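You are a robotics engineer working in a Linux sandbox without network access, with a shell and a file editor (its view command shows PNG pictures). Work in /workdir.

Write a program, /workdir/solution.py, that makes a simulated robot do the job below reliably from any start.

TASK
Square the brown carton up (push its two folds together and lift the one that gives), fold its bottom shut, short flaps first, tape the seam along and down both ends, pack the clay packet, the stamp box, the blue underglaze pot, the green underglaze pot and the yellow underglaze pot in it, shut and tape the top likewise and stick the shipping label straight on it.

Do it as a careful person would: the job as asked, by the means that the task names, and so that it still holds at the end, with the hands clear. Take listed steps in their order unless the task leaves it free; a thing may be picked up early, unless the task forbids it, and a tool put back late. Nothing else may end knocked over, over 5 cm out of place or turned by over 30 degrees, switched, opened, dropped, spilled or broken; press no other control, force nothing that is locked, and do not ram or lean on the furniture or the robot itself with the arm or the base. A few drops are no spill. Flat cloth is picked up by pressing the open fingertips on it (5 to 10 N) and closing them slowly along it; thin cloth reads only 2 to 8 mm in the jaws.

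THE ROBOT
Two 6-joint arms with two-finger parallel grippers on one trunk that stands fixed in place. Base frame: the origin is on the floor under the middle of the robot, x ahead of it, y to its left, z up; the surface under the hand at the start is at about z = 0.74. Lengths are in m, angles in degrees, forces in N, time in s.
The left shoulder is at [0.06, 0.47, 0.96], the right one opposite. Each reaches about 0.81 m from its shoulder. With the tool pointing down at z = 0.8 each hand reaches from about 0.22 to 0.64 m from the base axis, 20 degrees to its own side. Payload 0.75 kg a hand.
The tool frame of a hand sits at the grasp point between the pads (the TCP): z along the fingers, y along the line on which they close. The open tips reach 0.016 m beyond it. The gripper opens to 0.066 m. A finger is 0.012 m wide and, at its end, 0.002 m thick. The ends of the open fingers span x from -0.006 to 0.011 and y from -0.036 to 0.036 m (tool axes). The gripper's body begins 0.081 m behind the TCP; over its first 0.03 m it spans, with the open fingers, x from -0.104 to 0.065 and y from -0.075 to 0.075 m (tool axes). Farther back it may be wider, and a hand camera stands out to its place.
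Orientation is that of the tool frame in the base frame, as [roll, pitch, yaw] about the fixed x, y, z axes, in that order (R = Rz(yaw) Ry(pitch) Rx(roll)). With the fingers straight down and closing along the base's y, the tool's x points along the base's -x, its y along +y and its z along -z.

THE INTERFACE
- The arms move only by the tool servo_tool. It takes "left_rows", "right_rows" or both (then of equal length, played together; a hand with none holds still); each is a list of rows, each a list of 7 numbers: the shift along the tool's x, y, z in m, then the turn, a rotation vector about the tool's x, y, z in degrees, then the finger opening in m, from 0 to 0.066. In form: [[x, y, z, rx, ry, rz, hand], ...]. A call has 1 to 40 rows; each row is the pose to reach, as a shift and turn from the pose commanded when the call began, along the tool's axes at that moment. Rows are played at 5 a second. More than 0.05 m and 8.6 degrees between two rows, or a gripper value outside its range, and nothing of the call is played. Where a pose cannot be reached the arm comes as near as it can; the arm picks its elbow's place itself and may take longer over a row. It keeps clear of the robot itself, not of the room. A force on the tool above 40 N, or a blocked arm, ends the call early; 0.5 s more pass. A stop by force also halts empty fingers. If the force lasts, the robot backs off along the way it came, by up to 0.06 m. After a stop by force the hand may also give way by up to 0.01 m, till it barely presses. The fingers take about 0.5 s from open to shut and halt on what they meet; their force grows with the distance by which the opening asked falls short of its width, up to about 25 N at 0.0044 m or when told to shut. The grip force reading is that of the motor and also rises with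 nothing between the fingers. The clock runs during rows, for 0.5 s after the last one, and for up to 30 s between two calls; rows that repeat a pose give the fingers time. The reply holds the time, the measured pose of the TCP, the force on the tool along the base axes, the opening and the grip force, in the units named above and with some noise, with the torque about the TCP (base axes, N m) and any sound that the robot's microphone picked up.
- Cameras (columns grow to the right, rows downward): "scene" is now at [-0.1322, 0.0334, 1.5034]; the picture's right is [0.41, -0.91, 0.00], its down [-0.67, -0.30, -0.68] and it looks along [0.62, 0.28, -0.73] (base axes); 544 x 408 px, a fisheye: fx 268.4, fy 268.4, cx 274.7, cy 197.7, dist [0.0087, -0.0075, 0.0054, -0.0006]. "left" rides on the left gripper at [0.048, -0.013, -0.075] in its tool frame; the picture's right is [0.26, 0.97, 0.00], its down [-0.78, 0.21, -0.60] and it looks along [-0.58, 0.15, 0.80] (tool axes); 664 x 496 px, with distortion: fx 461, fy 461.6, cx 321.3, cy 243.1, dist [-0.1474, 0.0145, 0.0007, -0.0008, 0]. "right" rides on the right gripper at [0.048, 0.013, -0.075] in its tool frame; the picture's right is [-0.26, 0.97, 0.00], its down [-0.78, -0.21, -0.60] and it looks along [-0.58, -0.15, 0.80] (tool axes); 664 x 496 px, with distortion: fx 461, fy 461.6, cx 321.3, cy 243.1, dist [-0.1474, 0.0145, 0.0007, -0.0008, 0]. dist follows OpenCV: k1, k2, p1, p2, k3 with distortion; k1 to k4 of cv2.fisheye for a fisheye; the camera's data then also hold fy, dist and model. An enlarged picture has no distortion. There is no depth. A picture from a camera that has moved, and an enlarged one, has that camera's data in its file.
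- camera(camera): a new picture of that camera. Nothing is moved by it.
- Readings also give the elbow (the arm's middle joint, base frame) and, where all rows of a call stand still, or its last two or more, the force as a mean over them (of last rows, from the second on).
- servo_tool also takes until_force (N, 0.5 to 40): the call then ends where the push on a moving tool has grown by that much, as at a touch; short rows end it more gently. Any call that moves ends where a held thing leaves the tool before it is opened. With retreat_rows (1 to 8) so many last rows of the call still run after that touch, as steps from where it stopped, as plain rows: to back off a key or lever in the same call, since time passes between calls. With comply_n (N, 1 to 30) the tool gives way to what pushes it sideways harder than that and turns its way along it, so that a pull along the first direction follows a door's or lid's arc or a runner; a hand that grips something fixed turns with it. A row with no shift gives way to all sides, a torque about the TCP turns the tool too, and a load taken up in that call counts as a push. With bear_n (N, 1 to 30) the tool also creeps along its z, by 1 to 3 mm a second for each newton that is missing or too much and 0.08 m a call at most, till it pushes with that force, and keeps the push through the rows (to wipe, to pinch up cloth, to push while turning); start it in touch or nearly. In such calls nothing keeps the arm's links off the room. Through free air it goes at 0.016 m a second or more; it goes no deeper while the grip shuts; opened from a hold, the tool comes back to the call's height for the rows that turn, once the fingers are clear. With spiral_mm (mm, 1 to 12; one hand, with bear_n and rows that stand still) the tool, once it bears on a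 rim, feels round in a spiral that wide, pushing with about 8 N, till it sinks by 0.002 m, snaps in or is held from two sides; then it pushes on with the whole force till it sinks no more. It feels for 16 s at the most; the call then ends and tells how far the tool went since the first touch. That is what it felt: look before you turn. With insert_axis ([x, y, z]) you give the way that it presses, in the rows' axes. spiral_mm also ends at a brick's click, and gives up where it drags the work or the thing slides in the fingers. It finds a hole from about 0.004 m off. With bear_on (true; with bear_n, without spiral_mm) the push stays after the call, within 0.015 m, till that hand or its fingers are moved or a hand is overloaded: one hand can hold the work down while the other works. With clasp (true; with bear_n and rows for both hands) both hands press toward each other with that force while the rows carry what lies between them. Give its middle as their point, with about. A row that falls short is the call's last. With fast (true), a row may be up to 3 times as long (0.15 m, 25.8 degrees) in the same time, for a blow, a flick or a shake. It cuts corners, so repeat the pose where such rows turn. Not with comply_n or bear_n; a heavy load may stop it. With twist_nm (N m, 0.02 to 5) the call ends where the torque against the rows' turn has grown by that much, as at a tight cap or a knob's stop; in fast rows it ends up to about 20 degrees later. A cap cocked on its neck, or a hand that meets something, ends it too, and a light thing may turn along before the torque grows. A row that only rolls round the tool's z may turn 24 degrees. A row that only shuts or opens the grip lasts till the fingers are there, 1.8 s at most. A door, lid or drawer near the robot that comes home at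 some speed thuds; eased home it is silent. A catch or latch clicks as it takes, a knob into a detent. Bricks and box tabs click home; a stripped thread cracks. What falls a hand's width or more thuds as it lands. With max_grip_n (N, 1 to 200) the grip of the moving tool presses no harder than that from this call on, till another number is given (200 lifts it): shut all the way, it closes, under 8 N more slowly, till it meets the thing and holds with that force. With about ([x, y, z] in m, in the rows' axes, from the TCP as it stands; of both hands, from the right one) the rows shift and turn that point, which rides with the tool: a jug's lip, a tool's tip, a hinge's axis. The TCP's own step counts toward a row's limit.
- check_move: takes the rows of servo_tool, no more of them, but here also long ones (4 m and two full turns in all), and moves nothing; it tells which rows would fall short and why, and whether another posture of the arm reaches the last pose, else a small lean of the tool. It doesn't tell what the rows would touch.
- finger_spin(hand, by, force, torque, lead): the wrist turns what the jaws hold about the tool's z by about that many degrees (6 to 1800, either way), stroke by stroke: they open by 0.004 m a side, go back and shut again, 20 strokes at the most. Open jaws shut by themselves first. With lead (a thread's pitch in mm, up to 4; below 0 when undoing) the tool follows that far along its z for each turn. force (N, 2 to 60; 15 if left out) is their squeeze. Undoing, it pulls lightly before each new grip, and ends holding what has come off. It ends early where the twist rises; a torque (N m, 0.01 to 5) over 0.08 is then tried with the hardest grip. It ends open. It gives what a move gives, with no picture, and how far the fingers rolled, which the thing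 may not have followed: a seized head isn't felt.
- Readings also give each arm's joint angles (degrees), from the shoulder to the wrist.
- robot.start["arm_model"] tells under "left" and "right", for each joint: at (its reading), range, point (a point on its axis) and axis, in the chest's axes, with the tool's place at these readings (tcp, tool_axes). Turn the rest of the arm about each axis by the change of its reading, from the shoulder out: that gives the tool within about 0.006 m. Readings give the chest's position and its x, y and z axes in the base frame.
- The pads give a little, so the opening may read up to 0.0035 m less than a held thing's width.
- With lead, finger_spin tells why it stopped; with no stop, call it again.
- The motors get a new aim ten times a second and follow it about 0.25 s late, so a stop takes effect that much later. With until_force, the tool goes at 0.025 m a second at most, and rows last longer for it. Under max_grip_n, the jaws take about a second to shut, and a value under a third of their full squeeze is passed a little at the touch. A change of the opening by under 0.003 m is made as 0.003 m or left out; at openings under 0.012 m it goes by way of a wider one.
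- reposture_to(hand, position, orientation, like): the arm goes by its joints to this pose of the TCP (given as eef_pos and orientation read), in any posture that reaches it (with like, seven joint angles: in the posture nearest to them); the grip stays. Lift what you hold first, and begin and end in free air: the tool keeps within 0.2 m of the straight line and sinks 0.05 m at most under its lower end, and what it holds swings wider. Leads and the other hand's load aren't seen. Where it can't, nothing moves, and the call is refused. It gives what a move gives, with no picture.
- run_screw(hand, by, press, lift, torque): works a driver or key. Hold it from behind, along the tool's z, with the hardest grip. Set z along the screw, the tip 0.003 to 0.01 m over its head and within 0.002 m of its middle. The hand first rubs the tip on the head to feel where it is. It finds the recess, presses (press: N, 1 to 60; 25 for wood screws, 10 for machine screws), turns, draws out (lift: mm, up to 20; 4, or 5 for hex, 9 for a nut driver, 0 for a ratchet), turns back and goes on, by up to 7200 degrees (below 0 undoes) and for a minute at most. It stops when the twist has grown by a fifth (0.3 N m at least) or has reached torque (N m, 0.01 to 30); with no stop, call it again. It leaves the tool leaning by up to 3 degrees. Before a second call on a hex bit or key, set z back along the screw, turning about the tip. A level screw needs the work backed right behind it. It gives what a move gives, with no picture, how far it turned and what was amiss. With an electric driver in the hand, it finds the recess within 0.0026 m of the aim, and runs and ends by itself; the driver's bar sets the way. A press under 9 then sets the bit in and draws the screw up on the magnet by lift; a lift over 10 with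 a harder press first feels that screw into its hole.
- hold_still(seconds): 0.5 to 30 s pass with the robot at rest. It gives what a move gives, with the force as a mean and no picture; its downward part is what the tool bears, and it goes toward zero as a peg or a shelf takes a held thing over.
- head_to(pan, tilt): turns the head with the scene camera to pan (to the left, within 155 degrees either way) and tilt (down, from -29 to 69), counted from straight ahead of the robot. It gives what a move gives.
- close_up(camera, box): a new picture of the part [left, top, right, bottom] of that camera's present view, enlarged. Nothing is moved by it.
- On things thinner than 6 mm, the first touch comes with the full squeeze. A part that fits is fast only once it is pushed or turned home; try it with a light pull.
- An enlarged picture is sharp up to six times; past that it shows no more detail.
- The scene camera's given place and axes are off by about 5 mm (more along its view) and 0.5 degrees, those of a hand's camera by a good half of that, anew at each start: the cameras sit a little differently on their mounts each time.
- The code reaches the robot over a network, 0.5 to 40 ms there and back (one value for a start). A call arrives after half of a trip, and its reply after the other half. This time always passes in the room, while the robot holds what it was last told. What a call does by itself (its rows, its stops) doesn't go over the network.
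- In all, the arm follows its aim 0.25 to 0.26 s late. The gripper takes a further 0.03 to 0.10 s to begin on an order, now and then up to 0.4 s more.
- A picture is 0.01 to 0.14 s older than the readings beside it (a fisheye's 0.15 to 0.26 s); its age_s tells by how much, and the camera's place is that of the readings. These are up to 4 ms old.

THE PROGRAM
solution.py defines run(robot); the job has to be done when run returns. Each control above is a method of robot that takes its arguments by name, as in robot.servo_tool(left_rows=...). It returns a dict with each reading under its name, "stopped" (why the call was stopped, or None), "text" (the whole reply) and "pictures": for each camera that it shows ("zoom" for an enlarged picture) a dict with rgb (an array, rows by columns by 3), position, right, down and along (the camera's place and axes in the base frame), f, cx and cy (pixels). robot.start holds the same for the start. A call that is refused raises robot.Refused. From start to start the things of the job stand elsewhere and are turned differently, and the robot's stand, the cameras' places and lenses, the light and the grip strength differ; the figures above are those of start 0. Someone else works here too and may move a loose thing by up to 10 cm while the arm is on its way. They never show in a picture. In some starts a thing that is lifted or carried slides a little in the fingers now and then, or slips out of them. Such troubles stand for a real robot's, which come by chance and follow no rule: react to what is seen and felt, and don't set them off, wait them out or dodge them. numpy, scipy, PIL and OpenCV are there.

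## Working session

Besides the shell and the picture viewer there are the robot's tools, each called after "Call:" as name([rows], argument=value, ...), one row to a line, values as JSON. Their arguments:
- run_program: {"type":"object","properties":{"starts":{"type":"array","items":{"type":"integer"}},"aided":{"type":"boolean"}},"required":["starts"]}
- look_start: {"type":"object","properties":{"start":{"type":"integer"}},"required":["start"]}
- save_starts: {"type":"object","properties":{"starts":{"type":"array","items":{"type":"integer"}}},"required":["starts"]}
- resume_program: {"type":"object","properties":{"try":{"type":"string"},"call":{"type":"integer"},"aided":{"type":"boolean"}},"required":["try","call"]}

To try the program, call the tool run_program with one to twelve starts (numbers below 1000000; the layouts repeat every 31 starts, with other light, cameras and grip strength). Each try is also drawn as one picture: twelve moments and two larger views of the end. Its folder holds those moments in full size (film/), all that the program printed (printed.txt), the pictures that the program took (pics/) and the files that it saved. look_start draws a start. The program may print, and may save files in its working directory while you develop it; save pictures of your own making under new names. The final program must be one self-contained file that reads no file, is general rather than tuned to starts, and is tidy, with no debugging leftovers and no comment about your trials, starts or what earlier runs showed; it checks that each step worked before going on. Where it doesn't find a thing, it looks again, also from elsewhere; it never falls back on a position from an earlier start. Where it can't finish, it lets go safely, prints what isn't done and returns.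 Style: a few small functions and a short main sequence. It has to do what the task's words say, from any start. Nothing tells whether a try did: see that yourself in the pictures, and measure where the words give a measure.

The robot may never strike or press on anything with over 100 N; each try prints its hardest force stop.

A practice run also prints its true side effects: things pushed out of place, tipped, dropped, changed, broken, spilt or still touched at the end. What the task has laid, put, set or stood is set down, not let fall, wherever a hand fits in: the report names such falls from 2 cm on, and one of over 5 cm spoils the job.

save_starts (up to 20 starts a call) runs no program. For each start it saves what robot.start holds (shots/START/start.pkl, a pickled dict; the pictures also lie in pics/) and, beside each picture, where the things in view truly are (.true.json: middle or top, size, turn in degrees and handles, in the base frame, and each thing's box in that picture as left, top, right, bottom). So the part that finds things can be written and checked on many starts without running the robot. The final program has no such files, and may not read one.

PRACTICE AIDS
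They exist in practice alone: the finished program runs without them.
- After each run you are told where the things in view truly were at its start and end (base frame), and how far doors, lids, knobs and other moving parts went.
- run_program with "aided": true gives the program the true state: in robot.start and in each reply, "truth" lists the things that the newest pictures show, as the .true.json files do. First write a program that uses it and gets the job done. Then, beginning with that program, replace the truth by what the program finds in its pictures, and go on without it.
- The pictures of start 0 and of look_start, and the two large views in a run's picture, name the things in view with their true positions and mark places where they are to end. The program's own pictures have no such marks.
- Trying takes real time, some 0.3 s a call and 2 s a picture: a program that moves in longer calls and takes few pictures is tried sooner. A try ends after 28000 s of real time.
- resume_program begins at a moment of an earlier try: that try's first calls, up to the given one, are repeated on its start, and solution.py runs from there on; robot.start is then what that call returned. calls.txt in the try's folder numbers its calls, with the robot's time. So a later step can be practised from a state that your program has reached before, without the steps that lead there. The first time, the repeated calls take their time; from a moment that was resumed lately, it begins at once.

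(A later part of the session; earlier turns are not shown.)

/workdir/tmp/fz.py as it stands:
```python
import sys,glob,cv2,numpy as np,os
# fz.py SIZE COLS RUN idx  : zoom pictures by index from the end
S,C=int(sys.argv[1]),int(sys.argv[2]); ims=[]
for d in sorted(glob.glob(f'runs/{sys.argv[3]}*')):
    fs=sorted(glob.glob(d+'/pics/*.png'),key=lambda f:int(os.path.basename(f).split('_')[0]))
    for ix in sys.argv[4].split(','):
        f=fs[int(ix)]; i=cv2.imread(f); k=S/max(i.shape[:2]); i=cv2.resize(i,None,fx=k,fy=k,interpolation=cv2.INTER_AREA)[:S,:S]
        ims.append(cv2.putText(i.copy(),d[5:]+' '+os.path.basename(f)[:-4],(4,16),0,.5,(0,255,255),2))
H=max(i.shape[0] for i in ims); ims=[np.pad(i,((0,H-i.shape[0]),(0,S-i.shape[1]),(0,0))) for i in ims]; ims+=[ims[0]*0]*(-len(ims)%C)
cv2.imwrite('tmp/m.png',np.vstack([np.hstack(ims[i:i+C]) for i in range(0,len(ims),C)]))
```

Call:
run_program(starts=[199,200,201,202,203,204,205,206,207,208,209,210])

```text
start 199: the program ran to its end; ended at 1131 s after 530 calls; force stops 0; side effects: none; picture: runs/177_start199/film.png
truly, at the start (base frame, m): brown carton middle [0.446, -0.072, 0.742], turned -81.0 degrees; clay packet middle [0.475, 0.202, 0.759], turned 130.0 degrees; brown carton inside top [0.397, -0.08, 0.818], turned -81.0 degrees; stamp box middle [0.544, 0.1, 0.756], turned 63.0 degrees; blue underglaze pot middle [0.587, 0.247, 0.763], turned -171.0 degrees; green underglaze pot middle [0.365, 0.217, 0.763], turned -87.0 degrees; yellow underglaze pot middle [0.359, 0.121, 0.763], turned 65.0 degrees; shipping label middle [0.68, 0.185, 0.815], turned -105.0 degrees; brown carton left bottom flap middle [0.352, -0.052, 0.748], turned to 0.0 degrees (shut 90.0, open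 0.0); brown carton front bottom flap middle [0.354, -0.088, 0.742], turned to 0.0 degrees (shut 90.0, open 0.0); brown carton left wall middle [0.44, -0.038, 0.748], turned to 2.0 degrees (shut 90.0, open 0.0); brown carton back bottom flap middle [0.378, -0.236, 0.751], turned to 0.0 degrees (shut 90.0, open 0.0); brown carton back wall middle [0.471, -0.22, 0.751], turned to 178.0 degrees (shut 90.0, open 0.0); brown carton left top flap middle [0.529, -0.023, 0.748], turned to 0.0 degrees (shut 90.0, open 0.0); brown carton front top flap middle [0.539, -0.057, 0.742], turned to 0.0 degrees (shut 90.0, open 0.0); brown carton back top flap middle [0.563, -0.205, 0.751], turned to 0.0 degrees (shut 90.0, open 0.0)
truly, at the end (base frame, m): brown carton middle [0.436, -0.038, 0.797], turned -39.0 degrees; yellow underglaze pot middle [0.374, -0.095, 0.766], turned 116.0 degrees; shipping label middle [0.41, -0.082, 0.855], turned -129.0 degrees; middle mould piece middle [0.485, 0.663, 0.779], turned -98.0 degrees; middle mould piece middle [0.55, 0.578, 0.779], turned -85.0 degrees; brown carton back top flap middle [0.368, -0.132, 0.853], turned to 90.1 degrees (shut 90.0, open 0.0); red tape gun middle [0.559, -0.478, 0.769], turned 24.0 degrees; brown carton back wall middle [0.343, -0.161, 0.797], turned to 92.5 degrees (shut 90.0, open 0.0); brown carton right top flap middle [0.446, -0.148, 0.849], turned to 90.8 degrees (shut 90.0, open 0.0); brown carton right wall middle [0.476, -0.171, 0.797], turned to 87.5 degrees (shut 90.0, open 0.0)
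truly, parts that move: brown carton left bottom flap turns from 90 (shut) to 0 (open) degrees: 0 at the start, -1.4 to 155.4 on the way, 89.7 at the end; brown carton front bottom flap turns from 90 (shut) to 0 (open) degrees: 0 at the start, -32.2 to 90.4 on the way, 90 at the end; brown carton left wall turns from 90 (shut) to 0 (open) degrees: 2 at the start, 2 to 135 on the way, 87.5 at the end; brown carton back bottom flap turns from 90 (shut) to 0 (open) degrees: 0 at the start, -32 to 90.5 on the way, 90 at the end; brown carton back wall turns from 90 (shut) to 0 (open) degrees: 178 at the start, 45 to 178 on the way, 92.5 at the end; brown carton left top flap turns from 90 (shut) to 0 (open) degrees: 0 at the start, -85.1 to 156.4 on the way, 94.3 at the end; brown carton front top flap turns from 90 (shut) to 0 (open) degrees: 0 at the start, -121.2 to 90.4 on the way, 90.4 at the end; brown carton back top flap turns from 90 (shut) to 0 (open) degrees: 0 at the start, -32.5 to 90.4 on the way, 90.1 at the end

start 200: the program ran to its end; ended at 1160 s after 555 calls; force stops 0; side effects: none; picture: runs/177_start200/film.png
truly, at the start (base frame, m): brown carton middle [0.422, -0.146, 0.742], turned -71.0 degrees; clay packet middle [0.309, 0.308, 0.759], turned -48.0 degrees; brown carton inside top [0.375, -0.162, 0.818], turned -71.0 degrees; stamp box middle [0.478, 0.132, 0.756], turned 122.0 degrees; blue underglaze pot middle [0.403, 0.022, 0.763], turned 43.0 degrees; green underglaze pot middle [0.322, 0.137, 0.763], turned 136.0 degrees; yellow underglaze pot middle [0.463, 0.237, 0.763], turned 141.0 degrees; shipping label middle [0.603, 0.167, 0.815], turned -124.0 degrees; brown carton left bottom flap middle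 [0.326, -0.142, 0.748], turned to 0.0 degrees (shut 90.0, open 0.0); brown carton front bottom flap middle [0.333, -0.176, 0.742], turned to 0.0 degrees (shut 90.0, open 0.0); brown carton left wall middle [0.411, -0.113, 0.748], turned to 2.0 degrees (shut 90.0, open 0.0); brown carton left top flap middle [0.496, -0.084, 0.748], turned to 0.0 degrees (shut 90.0, open 0.0); brown carton front top flap middle [0.511, -0.116, 0.742], turned to 0.0 degrees (shut 90.0, open 0.0); brown carton back bottom flap middle [0.381, -0.318, 0.751], turned to 0.0 degrees (shut 90.0, open 0.0); brown carton back wall middle [0.47, -0.288, 0.751], turned to 178.0 degrees (shut 90.0, open 0.0); brown carton back top flap middle [0.559, -0.258, 0.751], turned to 0.0 degrees (shut 90.0, open 0.0)
truly, at the end (base frame, m): brown carton middle [0.435, -0.039, 0.797], turned -41.0 degrees; yellow underglaze pot middle [0.372, -0.091, 0.768], turned -138.0 degrees; shipping label middle [0.41, -0.076, 0.855], turned -132.0 degrees; middle mould piece middle [0.435, 0.613, 0.779], turned -98.0 degrees; red tape gun middle [0.458, -0.493, 0.769], turned 6.0 degrees; middle mould piece middle [0.5, 0.528, 0.779], turned -85.0 degrees; red wedge middle [0.425, 0.736, 0.797], turned -90.0 degrees; brown carton back top flap middle [0.363, -0.13, 0.853], turned to 90.2 degrees (shut 90.0, open 0.0); pressure block middle [0.545, 0.615, 0.775], turned -86.0 degrees; brown carton right top flap middle [0.441, -0.148, 0.849], turned to 90.9 degrees (shut 90.0, open 0.0); brown carton back wall middle [0.338, -0.158, 0.797], turned to 92.2 degrees (shut 90.0, open 0.0); brown carton right wall middle [0.471, -0.172, 0.797], turned to 87.8 degrees (shut 90.0, open 0.0)
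truly, parts that move: brown carton left bottom flap turns from 90 (shut) to 0 (open) degrees: 0 at the start, -3.4 to 154.1 on the way, 89.7 at the end; brown carton front bottom flap turns from 90 (shut) to 0 (open) degrees: 0 at the start, -32.5 to 90.6 on the way, 90 at the end; brown carton left wall turns from 90 (shut) to 0 (open) degrees: 2 at the start, 2 to 135 on the way, 87.8 at the end; brown carton left top flap turns from 90 (shut) to 0 (open) degrees: 0 at the start, -85.1 to 155.8 on the way, 93.7 at the end; brown carton front top flap turns from 90 (shut) to 0 (open) degrees: 0 at the start, -122.6 to 90.5 on the way, 90.4 at the end; brown carton back bottom flap turns from 90 (shut) to 0 (open) degrees: 0 at the start, -32.5 to 90.5 on the way, 90 at the end; brown carton back wall turns from 90 (shut) to 0 (open) degrees: 178 at the start, 45 to 178 on the way, 92.2 at the end; brown carton back top flap turns from 90 (shut) to 0 (open) degrees: 0 at the start, -32 to 90.5 on the way, 90.2 at the end

start 201: the program ran to its end; ended at 1151 s after 542 calls; force stops 0; side effects: none; picture: runs/177_start201/film.png
truly, at the start (base frame, m): brown carton middle [0.458, -0.116, 0.742], turned -106.0 degrees; clay packet middle [0.409, 0.068, 0.759], turned 1.0 degrees; brown carton inside top [0.41, -0.102, 0.818], turned -106.0 degrees; stamp box middle [0.435, 0.263, 0.756], turned -150.0 degrees; blue underglaze pot middle [0.307, 0.042, 0.763], turned 135.0 degrees; green underglaze pot middle [0.452, 0.167, 0.763], turned 3.0 degrees; yellow underglaze pot middle [0.499, 0.1, 0.763], turned 84.0 degrees; shipping label middle [0.62, 0.133, 0.815], turned -123.0 degrees; brown carton front bottom flap middle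 [0.367, -0.09, 0.742], turned to 0.0 degrees (shut 90.0, open 0.0); brown carton back bottom flap middle [0.327, -0.235, 0.751], turned to 0.0 degrees (shut 90.0, open 0.0); brown carton left bottom flap middle [0.381, -0.058, 0.748], turned to 0.0 degrees (shut 90.0, open 0.0); brown carton back wall middle [0.417, -0.26, 0.751], turned to 178.0 degrees (shut 90.0, open 0.0); brown carton left wall middle [0.467, -0.082, 0.748], turned to 2.0 degrees (shut 90.0, open 0.0); label feeder middle [0.641, 0.118, 0.777], turned -123.0 degrees; brown carton left top flap middle [0.554, -0.107, 0.748], turned to 0.0 degrees (shut 90.0, open 0.0); brown carton front top flap middle [0.548, -0.141, 0.742], turned to 0.0 degrees (shut 90.0, open 0.0)
truly, at the end (base frame, m): brown carton middle [0.433, -0.04, 0.797], turned -37.0 degrees; yellow underglaze pot middle [0.379, -0.093, 0.766], turned 141.0 degrees; shipping label middle [0.41, -0.081, 0.855], turned -128.0 degrees; middle mould piece middle [0.485, 0.563, 0.779], turned -98.0 degrees; red tape gun middle [0.503, -0.464, 0.769], turned 14.0 degrees; middle mould piece middle [0.55, 0.478, 0.779], turned -85.0 degrees; red wedge middle [0.475, 0.686, 0.797], turned -90.0 degrees; brown carton back top flap middle [0.369, -0.136, 0.853], turned to 90.2 degrees (shut 90.0, open 0.0); brown carton back wall middle [0.346, -0.167, 0.797], turned to 92.3 degrees (shut 90.0, open 0.0); brown carton right top flap middle [0.448, -0.149, 0.848], turned to 91.0 degrees (shut 90.0, open 0.0); pressure block middle [0.595, 0.565, 0.775], turned -86.0 degrees; slip funnel middle [0.475, 0.737, 0.769], turned -90.0 degrees; brown carton right wall middle [0.479, -0.171, 0.797], turned to 87.7 degrees (shut 90.0, open 0.0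)
truly, parts that move: brown carton front bottom flap turns from 90 (shut) to 0 (open) degrees: 0 at the start, -28.2 to 90.7 on the way, 90 at the end; brown carton back bottom flap turns from 90 (shut) to 0 (open) degrees: 0 at the start, -33.5 to 90.5 on the way, 90 at the end; brown carton left bottom flap turns from 90 (shut) to 0 (open) degrees: 0 at the start, -2.1 to 154 on the way, 89.7 at the end; brown carton back wall turns from 90 (shut) to 0 (open) degrees: 178 at the start, 45 to 178 on the way, 92.3 at the end; brown carton left wall turns from 90 (shut) to 0 (open) degrees: 2 at the start, 2 to 135 on the way, 87.7 at the end; brown carton left top flap turns from 90 (shut) to 0 (open) degrees: 0 at the start, -84.5 to 156.1 on the way, 94 at the end; brown carton front top flap turns from 90 (shut) to 0 (open) degrees: 0 at the start, -122.8 to 90.5 on the way, 90.4 at the end; brown carton back top flap turns from 90 (shut) to 0 (open) degrees: 0 at the start, -30.4 to 90.6 on the way, 90.2 at the end

start 202: the program ran to its end; ended at 1140 s after 534 calls; force stops 0; side effects: none; picture: runs/177_start202/film.png
truly, at the start (base frame, m): brown carton middle [0.425, -0.203, 0.742], turned -90.0 degrees; clay packet middle [0.43, 0.107, 0.759], turned -86.0 degrees; brown carton inside top [0.375, -0.203, 0.818], turned -90.0 degrees; stamp box middle [0.405, 0.03, 0.756], turned -80.0 degrees; blue underglaze pot middle [0.304, 0.032, 0.763], turned -177.0 degrees; green underglaze pot middle [0.509, 0.168, 0.763], turned -177.0 degrees; yellow underglaze pot middle [0.377, 0.204, 0.763], turned -97.0 degrees; shipping label middle [0.585, 0.042, 0.815], turned -90.0 degrees; brown carton back top flap middle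 [0.519, -0.353, 0.751], turned to 0.0 degrees (shut 90.0, open 0.0); brown carton back wall middle [0.425, -0.353, 0.751], turned to 178.0 degrees (shut 90.0, open 0.0); brown carton front top flap middle [0.519, -0.203, 0.742], turned to 0.0 degrees (shut 90.0, open 0.0); brown carton left top flap middle [0.515, -0.168, 0.748], turned to 0.0 degrees (shut 90.0, open 0.0); brown carton back bottom flap middle [0.331, -0.353, 0.751], turned to 0.0 degrees (shut 90.0, open 0.0); brown carton left wall middle [0.425, -0.168, 0.748], turned to 2.0 degrees (shut 90.0, open 0.0); brown carton front bottom flap middle [0.331, -0.203, 0.742], turned to 0.0 degrees (shut 90.0, open 0.0); brown carton left bottom flap middle [0.335, -0.168, 0.748], turned to 0.0 degrees (shut 90.0, open 0.0)
truly, at the end (base frame, m): brown carton middle [0.427, -0.042, 0.797], turned -38.0 degrees; yellow underglaze pot middle [0.37, -0.096, 0.766], turned -41.0 degrees; shipping label middle [0.408, -0.079, 0.855], turned -126.0 degrees; middle mould piece middle [0.435, 0.513, 0.779], turned -98.0 degrees; red wedge middle [0.425, 0.636, 0.797], turned -90.0 degrees; middle mould piece middle [0.5, 0.428, 0.779], turned -85.0 degrees; red tape gun middle [0.479, -0.59, 0.769], turned 10.0 degrees; pressure block middle [0.545, 0.515, 0.775], turned -86.0 degrees; slip funnel middle [0.425, 0.687, 0.769], turned -90.0 degrees; brown carton back top flap middle [0.362, -0.137, 0.853], turned to 90.3 degrees (shut 90.0, open 0.0); brown carton back wall middle [0.338, -0.168, 0.797], turned to 92.5 degrees (shut 90.0, open 0.0); brown carton right top flap middle [0.44, -0.151, 0.849], turned to 90.7 degrees (shut 90.0, open 0.0); slip funnel middle [0.425, 0.733, 0.769], turned -90.0 degrees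; funnel stand middle [0.425, 0.732, 0.751], turned -90.0 degrees; brown carton right wall middle [0.471, -0.173, 0.797], turned to 87.5 degrees (shut 90.0, open 0.0)
truly, parts that move: brown carton back top flap turns from 90 (shut) to 0 (open) degrees: 0 at the start, -32.3 to 90.4 on the way, 90.3 at the end; brown carton back wall turns from 90 (shut) to 0 (open) degrees: 178 at the start, 45 to 178 on the way, 92.5 at the end; brown carton front top flap turns from 90 (shut) to 0 (open) degrees: 0 at the start, -119.6 to 90.4 on the way, 90.4 at the end; brown carton left top flap turns from 90 (shut) to 0 (open) degrees: 0 at the start, -85 to 156.2 on the way, 94.1 at the end; brown carton back bottom flap turns from 90 (shut) to 0 (open) degrees: 0 at the start, -33.6 to 90.5 on the way, 90 at the end; brown carton left wall turns from 90 (shut) to 0 (open) degrees: 2 at the start, 2 to 135 on the way, 87.5 at the end; brown carton front bottom flap turns from 90 (shut) to 0 (open) degrees: 0 at the start, -33.2 to 90.5 on the way, 90 at the end; brown carton left bottom flap turns from 90 (shut) to 0 (open) degrees: 0 at the start, -2.1 to 155.1 on the way, 89.7 at the end

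start 203: the program ran to its end; ended at 1151 s after 534 calls; force stops 0; side effects: none; picture: runs/177_start203/film.png
truly, at the start (base frame, m): brown carton middle [0.391, -0.22, 0.742], turned -6.0 degrees; clay packet middle [0.441, 0.175, 0.759], turned -16.0 degrees; brown carton inside top [0.386, -0.269, 0.818], turned -6.0 degrees; stamp box middle [0.529, -0.044, 0.756], turned 66.0 degrees; blue underglaze pot middle [0.357, 0.107, 0.763], turned -150.0 degrees; green underglaze pot middle [0.403, 0.012, 0.763], turned 137.0 degrees; yellow underglaze pot middle [0.298, -0.005, 0.763], turned 21.0 degrees; shipping label middle [0.595, 0.135, 0.815], turned -84.0 degrees; brown carton left wall middle [0.356, -0.216, 0.748], turned to 2.0 degrees (shut 90.0, open 0.0); brown carton left bottom flap middle [0.347, -0.306, 0.748], turned to 0.0 degrees (shut 90.0, open 0.0); brown carton left top flap middle [0.366, -0.127, 0.748], turned to 0.0 degrees (shut 90.0, open 0.0); brown carton front bottom flap middle [0.381, -0.313, 0.742], turned to 0.0 degrees (shut 90.0, open 0.0); brown carton front top flap middle [0.401, -0.127, 0.742], turned to 0.0 degrees (shut 90.0, open 0.0); brown carton back wall middle [0.54, -0.236, 0.751], turned to 178.0 degrees (shut 90.0, open 0.0); brown carton back bottom flap middle [0.53, -0.329, 0.751], turned to 0.0 degrees (shut 90.0, open 0.0); brown carton back top flap middle [0.55, -0.143, 0.751], turned to 0.0 degrees (shut 90.0, open 0.0)
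truly, at the end (base frame, m): brown carton middle [0.431, -0.042, 0.797], turned -40.0 degrees; yellow underglaze pot middle [0.372, -0.093, 0.766], turned 75.0 degrees; shipping label middle [0.406, -0.084, 0.855], turned -130.0 degrees; middle mould piece middle [0.435, 0.563, 0.779], turned -98.0 degrees; red tape gun middle [0.445, -0.554, 0.769], turned 15.0 degrees; middle mould piece middle [0.5, 0.478, 0.779], turned -85.0 degrees; red wedge middle [0.425, 0.686, 0.797], turned -90.0 degrees; pressure block middle [0.545, 0.565, 0.775], turned -86.0 degrees; brown carton back top flap middle [0.362, -0.134, 0.853], turned to 90.3 degrees (shut 90.0, open 0.0); brown carton back wall middle [0.337, -0.164, 0.797], turned to 92.5 degrees (shut 90.0, open 0.0); brown carton right top flap middle [0.44, -0.151, 0.849], turned to 90.8 degrees (shut 90.0, open 0.0); slip funnel middle [0.425, 0.737, 0.769], turned -90.0 degrees; brown carton right wall middle [0.47, -0.174, 0.797], turned to 87.5 degrees (shut 90.0, open 0.0)
truly, parts that move: brown carton left wall turns from 90 (shut) to 0 (open) degrees: 2 at the start, 2 to 135 on the way, 87.5 at the end; brown carton left bottom flap turns from 90 (shut) to 0 (open) degrees: 0 at the start, -2.2 to 154.3 on the way, 89.7 at the end; brown carton left top flap turns from 90 (shut) to 0 (open) degrees: 0 at the start, -84.9 to 156.1 on the way, 94.1 at the end; brown carton front bottom flap turns from 90 (shut) to 0 (open) degrees: 0 at the start, -30.6 to 90.5 on the way, 90 at the end; brown carton front top flap turns from 90 (shut) to 0 (open) degrees: 0 at the start, -122 to 90.4 on the way, 90.4 at the end; brown carton back wall turns from 90 (shut) to 0 (open) degrees: 178 at the start, 45 to 178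 on the way, 92.5 at the end; brown carton back bottom flap turns from 90 (shut) to 0 (open) degrees: 0 at the start, -33.8 to 90.5 on the way, 90 at the end; brown carton back top flap turns from 90 (shut) to 0 (open) degrees: 0 at the start, -30.7 to 90.5 on the way, 90.3 at the end

start 204: the program ran to its end; ended at 1218 s after 561 calls; force stops 0; side effects: none; picture: runs/177_start204/film.png
truly, at the start (base frame, m): brown carton middle [0.464, -0.216, 0.742], turned -69.0 degrees; clay packet middle [0.341, 0.159, 0.759], turned 143.0 degrees; brown carton inside top [0.417, -0.234, 0.818], turned -69.0 degrees; stamp box middle [0.636, -0.091, 0.756], turned 164.0 degrees; blue underglaze pot middle [0.477, 0.08, 0.763], turned -40.0 degrees; green underglaze pot middle [0.531, 0.206, 0.763], turned -95.0 degrees; yellow underglaze pot middle [0.515, -0.021, 0.763], turned 131.0 degrees; shipping label middle [0.633, 0.088, 0.815], turned -90.0 degrees; brown carton left bottom flap middle [0.367, -0.215, 0.748], turned to 0.0 degrees (shut 90.0, open 0.0); brown carton left wall middle [0.451, -0.183, 0.748], turned to 2.0 degrees (shut 90.0, open 0.0); brown carton front bottom flap middle [0.376, -0.249, 0.742], turned to 0.0 degrees (shut 90.0, open 0.0); brown carton left top flap middle [0.536, -0.152, 0.748], turned to 0.0 degrees (shut 90.0, open 0.0); brown carton front top flap middle [0.552, -0.183, 0.742], turned to 0.0 degrees (shut 90.0, open 0.0); brown carton back bottom flap middle [0.428, -0.39, 0.751], turned to 0.0 degrees (shut 90.0, open 0.0); brown carton back wall middle [0.516, -0.357, 0.751], turned to 178.0 degrees (shut 90.0, open 0.0); brown carton back top flap middle [0.604, -0.324, 0.751], turned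 to 0.0 degrees (shut 90.0, open 0.0)
truly, at the end (base frame, m): brown carton middle [0.429, -0.045, 0.797], turned -37.0 degrees; yellow underglaze pot middle [0.373, -0.1, 0.766], turned -123.0 degrees; shipping label middle [0.409, -0.087, 0.855], turned -127.0 degrees; middle mould piece middle [0.485, 0.513, 0.779], turned -98.0 degrees; red wedge middle [0.475, 0.636, 0.797], turned -90.0 degrees; middle mould piece middle [0.55, 0.428, 0.779], turned -85.0 degrees; brown carton back top flap middle [0.364, -0.14, 0.853], turned to 90.3 degrees (shut 90.0, open 0.0); brown carton back wall middle [0.341, -0.171, 0.797], turned to 92.6 degrees (shut 90.0, open 0.0); red tape gun middle [0.497, -0.632, 0.769], turned -1.0 degrees; slip funnel middle [0.475, 0.687, 0.769], turned -90.0 degrees; brown carton right top flap middle [0.443, -0.153, 0.849], turned to 90.8 degrees (shut 90.0, open 0.0); pressure block middle [0.595, 0.515, 0.775], turned -86.0 degrees; slip funnel middle [0.475, 0.733, 0.769], turned -90.0 degrees; brown carton right wall middle [0.474, -0.175, 0.797], turned to 87.4 degrees (shut 90.0, open 0.0)
truly, parts that move: brown carton left bottom flap turns from 90 (shut) to 0 (open) degrees: 0 at the start, -1.2 to 153.4 on the way, 89.7 at the end; brown carton left wall turns from 90 (shut) to 0 (open) degrees: 2 at the start, 2 to 135 on the way, 87.4 at the end; brown carton front bottom flap turns from 90 (shut) to 0 (open) degrees: 0 at the start, -30.9 to 90.5 on the way, 90 at the end; brown carton left top flap turns from 90 (shut) to 0 (open) degrees: 0 at the start, -85.4 to 156.1 on the way, 94.1 at the end; brown carton front top flap turns from 90 (shut) to 0 (open) degrees: 0 at the start, -123.8 to 90.4 on the way, 90.4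 at the end; brown carton back bottom flap turns from 90 (shut) to 0 (open) degrees: 0 at the start, -35 to 90.5 on the way, 90 at the end; brown carton back wall turns from 90 (shut) to 0 (open) degrees: 178 at the start, 45 to 178 on the way, 92.6 at the end; brown carton back top flap turns from 90 (shut) to 0 (open) degrees: 0 at the start, -30.9 to 90.6 on the way, 90.3 at the end

start 205: the program ran to its end; ended at 1147 s after 533 calls; force stops 0; side effects: none; picture: runs/177_start205/film.png
truly, at the start (base frame, m): brown carton middle [0.431, -0.055, 0.742], turned -74.0 degrees; clay packet middle [0.379, 0.195, 0.759], turned 173.0 degrees; brown carton inside top [0.384, -0.068, 0.818], turned -74.0 degrees; stamp box middle [0.465, 0.265, 0.756], turned -179.0 degrees; blue underglaze pot middle [0.504, 0.118, 0.763], turned 15.0 degrees; green underglaze pot middle [0.357, 0.296, 0.763], turned -151.0 degrees; yellow underglaze pot middle [0.305, 0.144, 0.763], turned -18.0 degrees; shipping label middle [0.624, 0.114, 0.815], turned -66.0 degrees; brown carton left bottom flap middle [0.335, -0.046, 0.748], turned to 0.0 degrees (shut 90.0, open 0.0); brown carton front bottom flap middle [0.341, -0.081, 0.742], turned to 0.0 degrees (shut 90.0, open 0.0); brown carton left wall middle [0.422, -0.021, 0.748], turned to 2.0 degrees (shut 90.0, open 0.0); brown carton back bottom flap middle [0.383, -0.225, 0.751], turned to 0.0 degrees (shut 90.0, open 0.0); brown carton back wall middle [0.473, -0.199, 0.751], turned to 178.0 degrees (shut 90.0, open 0.0); brown carton left top flap middle [0.508, 0.004, 0.748], turned to 0.0 degrees (shut 90.0, open 0.0); brown carton front top flap middle [0.521, -0.029, 0.742], turned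 to 0.0 degrees (shut 90.0, open 0.0); middle mould piece middle [0.5, 0.528, 0.779], turned -85.0 degrees
truly, at the end (base frame, m): brown carton middle [0.435, -0.043, 0.797], turned -39.0 degrees; yellow underglaze pot middle [0.377, -0.094, 0.766], turned 36.0 degrees; shipping label middle [0.418, -0.082, 0.855], turned -126.0 degrees; middle mould piece middle [0.435, 0.613, 0.779], turned -98.0 degrees; middle mould piece middle [0.5, 0.528, 0.779], turned -85.0 degrees; red tape gun middle [0.528, -0.527, 0.769], turned 15.0 degrees; red wedge middle [0.425, 0.736, 0.797], turned -90.0 degrees; brown carton back top flap middle [0.367, -0.136, 0.853], turned to 90.3 degrees (shut 90.0, open 0.0); brown carton back wall middle [0.343, -0.166, 0.797], turned to 92.4 degrees (shut 90.0, open 0.0); pressure block middle [0.545, 0.615, 0.775], turned -86.0 degrees; brown carton right top flap middle [0.445, -0.152, 0.849], turned to 90.8 degrees (shut 90.0, open 0.0); brown carton right wall middle [0.476, -0.175, 0.797], turned to 87.6 degrees (shut 90.0, open 0.0)
truly, parts that move: brown carton left bottom flap turns from 90 (shut) to 0 (open) degrees: 0 at the start, -1.9 to 155.6 on the way, 89.7 at the end; brown carton front bottom flap turns from 90 (shut) to 0 (open) degrees: 0 at the start, -29.8 to 90.6 on the way, 90 at the end; brown carton left wall turns from 90 (shut) to 0 (open) degrees: 2 at the start, 2 to 135 on the way, 87.6 at the end; brown carton back bottom flap turns from 90 (shut) to 0 (open) degrees: 0 at the start, -29.7 to 90.5 on the way, 90 at the end; brown carton back wall turns from 90 (shut) to 0 (open) degrees: 178 at the start, 45 to 178 on the way, 92.4 at the end; brown carton left top flap turns from 90 (shut) to 0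 (open) degrees: 0 at the start, -83.1 to 156.4 on the way, 94.2 at the end; brown carton front top flap turns from 90 (shut) to 0 (open) degrees: 0 at the start, -126.6 to 90.4 on the way, 90.4 at the end; brown carton right bottom flap turns from 90 (shut) to 0 (open) degrees: -0 at the start, -0.1 to 159 on the way, 89.7 at the end

start 206: the program ran to its end; ended at 1183 s after 562 calls; force stops 0; side effects: none; picture: runs/177_start206/film.png
truly, at the start (base frame, m): brown carton middle [0.303, -0.19, 0.742], turned -85.0 degrees; clay packet middle [0.383, 0.138, 0.759], turned -95.0 degrees; brown carton inside top [0.254, -0.195, 0.818], turned -85.0 degrees; stamp box middle [0.445, 0.024, 0.756], turned 112.0 degrees; blue underglaze pot middle [0.277, 0.11, 0.763], turned 5.0 degrees; green underglaze pot middle [0.341, 0.037, 0.763], turned -67.0 degrees; yellow underglaze pot middle [0.493, -0.101, 0.763], turned 43.0 degrees; shipping label middle [0.545, 0.101, 0.815], turned -92.0 degrees; brown carton left top flap middle [0.39, -0.147, 0.748], turned to 0.0 degrees (shut 90.0, open 0.0); brown carton front top flap middle [0.397, -0.182, 0.742], turned to 0.0 degrees (shut 90.0, open 0.0); brown carton left wall middle [0.3, -0.155, 0.748], turned to 2.0 degrees (shut 90.0, open 0.0); brown carton back top flap middle [0.409, -0.331, 0.751], turned to 0.0 degrees (shut 90.0, open 0.0); brown carton back wall middle [0.316, -0.34, 0.751], turned to 178.0 degrees (shut 90.0, open 0.0); brown carton left bottom flap middle [0.21, -0.163, 0.748], turned to 0.0 degrees (shut 90.0, open 0.0); label feeder middle [0.571, 0.1, 0.777], turned -92.0 degrees; brown carton back bottom flap middle [0.223, -0.348, 0.751], turned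 to 0.0 degrees (shut 90.0, open 0.0)
truly, at the end (base frame, m): brown carton middle [0.432, -0.046, 0.797], turned -39.0 degrees; yellow underglaze pot middle [0.373, -0.098, 0.766], turned 97.0 degrees; shipping label middle [0.409, -0.088, 0.855], turned -129.0 degrees; middle mould piece middle [0.385, 0.563, 0.779], turned -98.0 degrees; middle mould piece middle [0.45, 0.478, 0.779], turned -85.0 degrees; red wedge middle [0.375, 0.686, 0.797], turned -90.0 degrees; red tape gun middle [0.452, -0.571, 0.769], turned 27.0 degrees; pressure block middle [0.495, 0.565, 0.775], turned -86.0 degrees; brown carton back top flap middle [0.364, -0.14, 0.853], turned to 90.3 degrees (shut 90.0, open 0.0); slip funnel middle [0.375, 0.737, 0.769], turned -90.0 degrees; brown carton back wall middle [0.34, -0.169, 0.797], turned to 92.4 degrees (shut 90.0, open 0.0); brown carton right top flap middle [0.442, -0.156, 0.849], turned to 90.9 degrees (shut 90.0, open 0.0); brown carton right wall middle [0.472, -0.179, 0.797], turned to 87.6 degrees (shut 90.0, open 0.0); slip funnel middle [0.375, 0.783, 0.769], turned -90.0 degrees
truly, parts that move: brown carton left top flap turns from 90 (shut) to 0 (open) degrees: 0 at the start, -84.8 to 156 on the way, 93.9 at the end; brown carton front top flap turns from 90 (shut) to 0 (open) degrees: 0 at the start, -118.3 to 90.4 on the way, 90.4 at the end; brown carton left wall turns from 90 (shut) to 0 (open) degrees: 2 at the start, 2 to 135 on the way, 87.6 at the end; brown carton back top flap turns from 90 (shut) to 0 (open) degrees: 0 at the start, -32 to 90.5 on the way, 90.3 at the end; brown carton back wall turns from 90 (shut) to 0 (open) degrees: 178 at the start, 45 to 178 on the way, 92.4 at the end; brown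 carton left bottom flap turns from 90 (shut) to 0 (open) degrees: 0 at the start, -1.8 to 154 on the way, 89.7 at the end; brown carton back bottom flap turns from 90 (shut) to 0 (open) degrees: 0 at the start, -35.1 to 90.5 on the way, 90 at the end; brown carton front bottom flap turns from 90 (shut) to 0 (open) degrees: 0 at the start, -29.4 to 90.5 on the way, 90 at the end

start 207: the program ran to its end; ended at 1197 s after 562 calls; force stops 0; side effects: none; picture: runs/177_start207/film.png
truly, at the start (base frame, m): brown carton middle [0.469, -0.26, 0.742], turned -88.0 degrees; clay packet middle [0.362, 0.066, 0.759], turned 47.0 degrees; brown carton inside top [0.419, -0.262, 0.818], turned -88.0 degrees; stamp box middle [0.623, -0.131, 0.756], turned 47.0 degrees; blue underglaze pot middle [0.469, -0.029, 0.763], turned -80.0 degrees; green underglaze pot middle [0.464, 0.092, 0.763], turned -90.0 degrees; yellow underglaze pot middle [0.319, -0.051, 0.763], turned 22.0 degrees; shipping label middle [0.553, 0.03, 0.815], turned -86.0 degrees; brown carton front bottom flap middle [0.375, -0.264, 0.742], turned to 0.0 degrees (shut 90.0, open 0.0); brown carton left bottom flap middle [0.377, -0.229, 0.748], turned to 0.0 degrees (shut 90.0, open 0.0); brown carton back bottom flap middle [0.381, -0.414, 0.751], turned to 0.0 degrees (shut 90.0, open 0.0); brown carton left wall middle [0.467, -0.225, 0.748], turned to 2.0 degrees (shut 90.0, open 0.0); brown carton back wall middle [0.474, -0.41, 0.751], turned to 178.0 degrees (shut 90.0, open 0.0); brown carton left top flap middle [0.557, -0.222, 0.748], turned to 0.0 degrees (shut 90.0, open 0.0); brown carton front top flap middle [0.562, -0.257, 0.742], turned to 0.0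 degrees (shut 90.0, open 0.0); brown carton back top flap middle [0.568, -0.407, 0.751], turned to 0.0 degrees (shut 90.0, open 0.0)
truly, at the end (base frame, m): brown carton middle [0.433, -0.037, 0.797], turned -41.0 degrees; yellow underglaze pot middle [0.374, -0.085, 0.766], turned 77.0 degrees; shipping label middle [0.407, -0.074, 0.855], turned -131.0 degrees; red wedge middle [0.425, 0.586, 0.797], turned -90.0 degrees; middle mould piece middle [0.435, 0.464, 0.779], turned -98.0 degrees; slip funnel middle [0.425, 0.637, 0.769], turned -90.0 degrees; middle mould piece middle [0.5, 0.379, 0.779], turned -85.0 degrees; pressure block middle [0.545, 0.465, 0.775], turned -86.0 degrees; slip funnel middle [0.425, 0.683, 0.769], turned -90.0 degrees; funnel stand middle [0.425, 0.683, 0.751], turned -90.0 degrees; brown carton back top flap middle [0.363, -0.128, 0.853], turned to 90.2 degrees (shut 90.0, open 0.0); red tape gun middle [0.49, -0.65, 0.769], turned -9.0 degrees; slip funnel middle [0.425, 0.729, 0.769], turned -90.0 degrees; brown carton right top flap middle [0.44, -0.146, 0.849], turned to 90.7 degrees (shut 90.0, open 0.0); brown carton back wall middle [0.338, -0.157, 0.797], turned to 92.6 degrees (shut 90.0, open 0.0); brown carton right wall middle [0.47, -0.17, 0.797], turned to 87.4 degrees (shut 90.0, open 0.0)
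truly, parts that move: brown carton front bottom flap turns from 90 (shut) to 0 (open) degrees: 0 at the start, -31.4 to 90.5 on the way, 90 at the end; brown carton left bottom flap turns from 90 (shut) to 0 (open) degrees: 0 at the start, -1.7 to 153.3 on the way, 89.7 at the end; brown carton back bottom flap turns from 90 (shut) to 0 (open) degrees: 0 at the start, -33.3 to 90.5 on the way, 90 at the end; brown carton left wall turns from 90 (shut) to 0 (open) degrees: 2 at the start, 2 to 135 on the way, 87.4 at the end; brown carton back wall turns from 90 (shut) to 0 (open) degrees: 178 at the start, 45 to 178 on the way, 92.6 at the end; brown carton left top flap turns from 90 (shut) to 0 (open) degrees: 0 at the start, -84.9 to 155.9 on the way, 93.8 at the end; brown carton front top flap turns from 90 (shut) to 0 (open) degrees: 0 at the start, -118.4 to 90.4 on the way, 90.4 at the end; brown carton back top flap turns from 90 (shut) to 0 (open) degrees: 0 at the start, -33.1 to 90.5 on the way, 90.2 at the end

start 208: the program ran to its end; ended at 1136 s after 531 calls; force stops 0; side effects: none; picture: runs/177_start208/film.png
truly, at the start (base frame, m): brown carton middle [0.429, -0.042, 0.742], turned -90.0 degrees; clay packet middle [0.393, 0.279, 0.759], turned 7.0 degrees; brown carton inside top [0.38, -0.042, 0.818], turned -90.0 degrees; stamp box middle [0.492, 0.137, 0.756], turned -51.0 degrees; blue underglaze pot middle [0.34, 0.128, 0.763], turned -78.0 degrees; green underglaze pot middle [0.501, 0.263, 0.763], turned 10.0 degrees; yellow underglaze pot middle [0.318, 0.215, 0.763], turned 116.0 degrees; shipping label middle [0.613, 0.181, 0.815], turned -79.0 degrees; brown carton left bottom flap middle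 [0.339, -0.007, 0.748], turned to 0.0 degrees (shut 90.0, open 0.0); brown carton front bottom flap middle [0.335, -0.042, 0.742], turned to 0.0 degrees (shut 90.0, open 0.0); brown carton back bottom flap middle [0.335, -0.192, 0.751], turned to 0.0 degrees (shut 90.0, open 0.0); brown carton left wall middle [0.429, -0.007, 0.748], turned to 2.0 degrees (shut 90.0, open 0.0); brown carton back wall middle [0.429, -0.192, 0.751], turned to 178.0 degrees (shut 90.0, open 0.0); label feeder middle [0.639, 0.186, 0.777], turned -79.0 degrees; brown carton left top flap middle [0.519, -0.008, 0.748], turned to 0.0 degrees (shut 90.0, open 0.0); brown carton front top flap middle [0.523, -0.043, 0.742], turned to 0.0 degrees (shut 90.0, open 0.0)
truly, at the end (base frame, m): brown carton middle [0.431, -0.044, 0.797], turned -42.0 degrees; yellow underglaze pot middle [0.371, -0.092, 0.766], turned 167.0 degrees; shipping label middle [0.403, -0.085, 0.855], turned -133.0 degrees; red tape gun middle [0.459, -0.49, 0.769], turned -16.0 degrees; middle mould piece middle [0.5, 0.578, 0.779], turned -85.0 degrees; middle mould piece middle [0.435, 0.663, 0.779], turned -98.0 degrees; brown carton back top flap middle [0.359, -0.134, 0.853], turned to 90.3 degrees (shut 90.0, open 0.0); brown carton right top flap middle [0.436, -0.153, 0.849], turned to 90.6 degrees (shut 90.0, open 0.0); brown carton back wall middle [0.333, -0.162, 0.797], turned to 92.6 degrees (shut 90.0, open 0.0); pressure block middle [0.545, 0.665, 0.775], turned -86.0 degrees; red wedge middle [0.425, 0.786, 0.797], turned -90.0 degrees; brown carton right wall middle [0.465, -0.178, 0.797], turned to 87.4 degrees (shut 90.0, open 0.0)
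truly, parts that move: brown carton left bottom flap turns from 90 (shut) to 0 (open) degrees: 0 at the start, -2.2 to 155.1 on the way, 89.7 at the end; brown carton front bottom flap turns from 90 (shut) to 0 (open) degrees: 0 at the start, -32 to 90.5 on the way, 90 at the end; brown carton back bottom flap turns from 90 (shut) to 0 (open) degrees: 0 at the start, -33.2 to 90.5 on the way, 90 at the end; brown carton left wall turns from 90 (shut) to 0 (open) degrees: 2 at the start, 2 to 135 on the way, 87.4 at the end; brown carton back wall turns from 90 (shut) to 0 (open) degrees: 178 at the start, 45 to 178 on the way, 92.6 at the end; brown carton left top flap turns from 90 (shut) to 0 (open) degrees: 0 at the start, -84.6 to 155.8 on the way, 93.7 at the end; brown carton front top flap turns from 90 (shut) to 0 (open) degrees: 0 at the start, -123.7 to 90.4 on the way, 90.4 at the end; brown carton right bottom flap turns from 90 (shut) to 0 (open) degrees: -0 at the start, -0.5 to 158.8 on the way, 89.7 at the end

start 209: the program ran to its end; ended at 1184 s after 556 calls; force stops 0; side effects: none; picture: runs/177_start209/film.png
truly, at the start (base frame, m): clay packet middle [0.482, 0.134, 0.759], turned -74.0 degrees; brown carton inside top [0.282, -0.172, 0.818], turned -82.0 degrees; stamp box middle [0.467, 0.013, 0.756], turned 73.0 degrees; blue underglaze pot middle [0.363, 0.248, 0.763], turned -43.0 degrees; green underglaze pot middle [0.362, 0.067, 0.763], turned 76.0 degrees; yellow underglaze pot middle [0.292, -0.002, 0.763], turned -66.0 degrees; shipping label middle [0.616, 0.059, 0.815], turned -92.0 degrees; brown carton left wall middle [0.327, -0.13, 0.748], turned to 2.0 degrees (shut 90.0, open 0.0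); brown carton left bottom flap middle [0.238, -0.142, 0.748], turned to 0.0 degrees (shut 90.0, open 0.0); brown carton front bottom flap middle [0.238, -0.178, 0.742], turned to 0.0 degrees (shut 90.0, open 0.0); label feeder middle [0.642, 0.058, 0.777], turned -92.0 degrees; brown carton left top flap middle [0.416, -0.118, 0.748], turned to 0.0 degrees (shut 90.0, open 0.0); brown carton front top flap middle [0.424, -0.152, 0.742], turned to 0.0 degrees (shut 90.0, open 0.0); brown carton back wall middle [0.352, -0.314, 0.751], turned to 178.0 degrees (shut 90.0, open 0.0); brown carton back bottom flap middle [0.259, -0.326, 0.751], turned to 0.0 degrees (shut 90.0, open 0.0); brown carton back top flap middle [0.445, -0.301, 0.751], turned to 0.0 degrees (shut 90.0, open 0.0)
truly, at the end (base frame, m): brown carton middle [0.427, -0.05, 0.797], turned -40.0 degrees; yellow underglaze pot middle [0.365, -0.105, 0.766], turned -12.0 degrees; shipping label middle [0.398, -0.093, 0.855], turned -131.0 degrees; middle mould piece middle [0.435, 0.563, 0.779], turned -98.0 degrees; middle mould piece middle [0.5, 0.478, 0.779], turned -85.0 degrees; red wedge middle [0.425, 0.686, 0.797], turned -90.0 degrees; pressure block middle [0.545, 0.565, 0.775], turned -86.0 degrees; red tape gun middle [0.499, -0.517, 0.769], turned 5.0 degrees; brown carton back top flap middle [0.358, -0.143, 0.853], turned to 90.3 degrees (shut 90.0, open 0.0); brown carton right top flap middle [0.436, -0.159, 0.849], turned to 90.7 degrees (shut 90.0, open 0.0); brown carton back wall middle [0.333, -0.172, 0.797], turned to 92.5 degrees (shut 90.0, open 0.0); slip funnel middle [0.425, 0.737, 0.769], turned -90.0 degrees; brown carton right wall middle [0.466, -0.183, 0.797],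 turned to 87.5 degrees (shut 90.0, open 0.0)
truly, parts that move: brown carton left wall turns from 90 (shut) to 0 (open) degrees: 2 at the start, 2 to 135 on the way, 87.5 at the end; brown carton left bottom flap turns from 90 (shut) to 0 (open) degrees: 0 at the start, -2 to 154.2 on the way, 89.7 at the end; brown carton front bottom flap turns from 90 (shut) to 0 (open) degrees: 0 at the start, -32.3 to 90.4 on the way, 90 at the end; brown carton left top flap turns from 90 (shut) to 0 (open) degrees: 0 at the start, -84.7 to 156.2 on the way, 94.1 at the end; brown carton front top flap turns from 90 (shut) to 0 (open) degrees: 0 at the start, -123.1 to 90.4 on the way, 90.4 at the end; brown carton back wall turns from 90 (shut) to 0 (open) degrees: 178 at the start, 45 to 178 on the way, 92.5 at the end; brown carton back bottom flap turns from 90 (shut) to 0 (open) degrees: 0 at the start, -30.9 to 90.5 on the way, 90 at the end; brown carton back top flap turns from 90 (shut) to 0 (open) degrees: 0 at the start, -30 to 90.4 on the way, 90.3 at the end

start 210: the program ran to its end; ended at 1135 s after 534 calls; force stops 0; side effects: none; picture: runs/177_start210/film.png
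truly, at the start (base frame, m): brown carton middle [0.454, -0.101, 0.742], turned -73.0 degrees; clay packet middle [0.479, 0.312, 0.759], turned -62.0 degrees; brown carton inside top [0.406, -0.116, 0.818], turned -73.0 degrees; stamp box middle [0.488, 0.104, 0.756], turned -90.0 degrees; blue underglaze pot middle [0.332, 0.331, 0.763], turned 44.0 degrees; green underglaze pot middle [0.32, 0.239, 0.763], turned -124.0 degrees; yellow underglaze pot middle [0.404, 0.141, 0.763], turned 51.0 degrees; shipping label middle [0.583, 0.153, 0.815], turned -84.0 degrees; brown carton left bottom flap middle [0.357, -0.094, 0.748], turned to 0.0 degrees (shut 90.0, open 0.0); brown carton front bottom flap middle [0.364, -0.129, 0.742], turned to 0.0 degrees (shut 90.0, open 0.0); brown carton left wall middle [0.443, -0.068, 0.748], turned to 2.0 degrees (shut 90.0, open 0.0); label feeder middle [0.609, 0.156, 0.777], turned -84.0 degrees; brown carton back bottom flap middle [0.408, -0.272, 0.751], turned to 0.0 degrees (shut 90.0, open 0.0); brown carton left top flap middle [0.529, -0.042, 0.748], turned to 0.0 degrees (shut 90.0, open 0.0); brown carton front top flap middle [0.543, -0.074, 0.742], turned to 0.0 degrees (shut 90.0, open 0.0); brown carton back wall middle [0.497, -0.245, 0.751], turned to 178.0 degrees (shut 90.0, open 0.0)
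truly, at the end (base frame, m): brown carton middle [0.426, -0.037, 0.797], turned -40.0 degrees; yellow underglaze pot middle [0.367, -0.086, 0.766], turned 103.0 degrees; shipping label middle [0.403, -0.078, 0.855], turned -130.0 degrees; middle mould piece middle [0.5, 0.578, 0.779], turned -85.0 degrees; red tape gun middle [0.503, -0.475, 0.769], turned 12.0 degrees; middle mould piece middle [0.435, 0.663, 0.779], turned -98.0 degrees; brown carton back top flap middle [0.355, -0.128, 0.853], turned to 90.3 degrees (shut 90.0, open 0.0); brown carton right top flap middle [0.434, -0.145, 0.848], turned to 91.6 degrees (shut 90.0, open 0.0); brown carton back wall middle [0.331, -0.157, 0.797], turned to 91.7 degrees (shut 90.0, open 0.0); pressure block middle [0.545, 0.665, 0.775], turned -86.0 degrees; red wedge middle [0.425, 0.786, 0.797], turned -90.0 degrees; brown carton right wall middle [0.464, -0.169, 0.797], turned to 88.3 degrees (shut 90.0, open 0.0)
truly, parts that move: brown carton left bottom flap turns from 90 (shut) to 0 (open) degrees: 0 at the start, -2.2 to 155.3 on the way, 89.7 at the end; brown carton front bottom flap turns from 90 (shut) to 0 (open) degrees: 0 at the start, -30.4 to 90.7 on the way, 90 at the end; brown carton left wall turns from 90 (shut) to 0 (open) degrees: 2 at the start, 2 to 135 on the way, 88.3 at the end; brown carton back bottom flap turns from 90 (shut) to 0 (open) degrees: 0 at the start, -31.3 to 90.6 on the way, 90 at the end; brown carton left top flap turns from 90 (shut) to 0 (open) degrees: 0 at the start, -84.8 to 156.1 on the way, 94.2 at the end; brown carton front top flap turns from 90 (shut) to 0 (open) degrees: 0 at the start, -127.2 to 90.5 on the way, 90.5 at the end; brown carton back wall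 turns from 90 (shut) to 0 (open) degrees: 178 at the start, 45 to 178 on the way, 91.7 at the end; brown carton right bottom flap turns from 90 (shut) to 0 (open) degrees: -0 at the start, -0.7 to 159 on the way, 89.7 at the end
```

```bash
cd /workdir && cmp solution.py dev/old/final_r177.py && cmp solution.py runs/177_start199/solution.py && echo same; wc -c runs/177_start*/printed.txt | tail -1; python3 tmp/fz.py 400 4 177_ -1 && cp tmp/m.png tmp/m1.png; python3 tmp/fv.py 177 200 bfpg
```

```text
same
0 total
```

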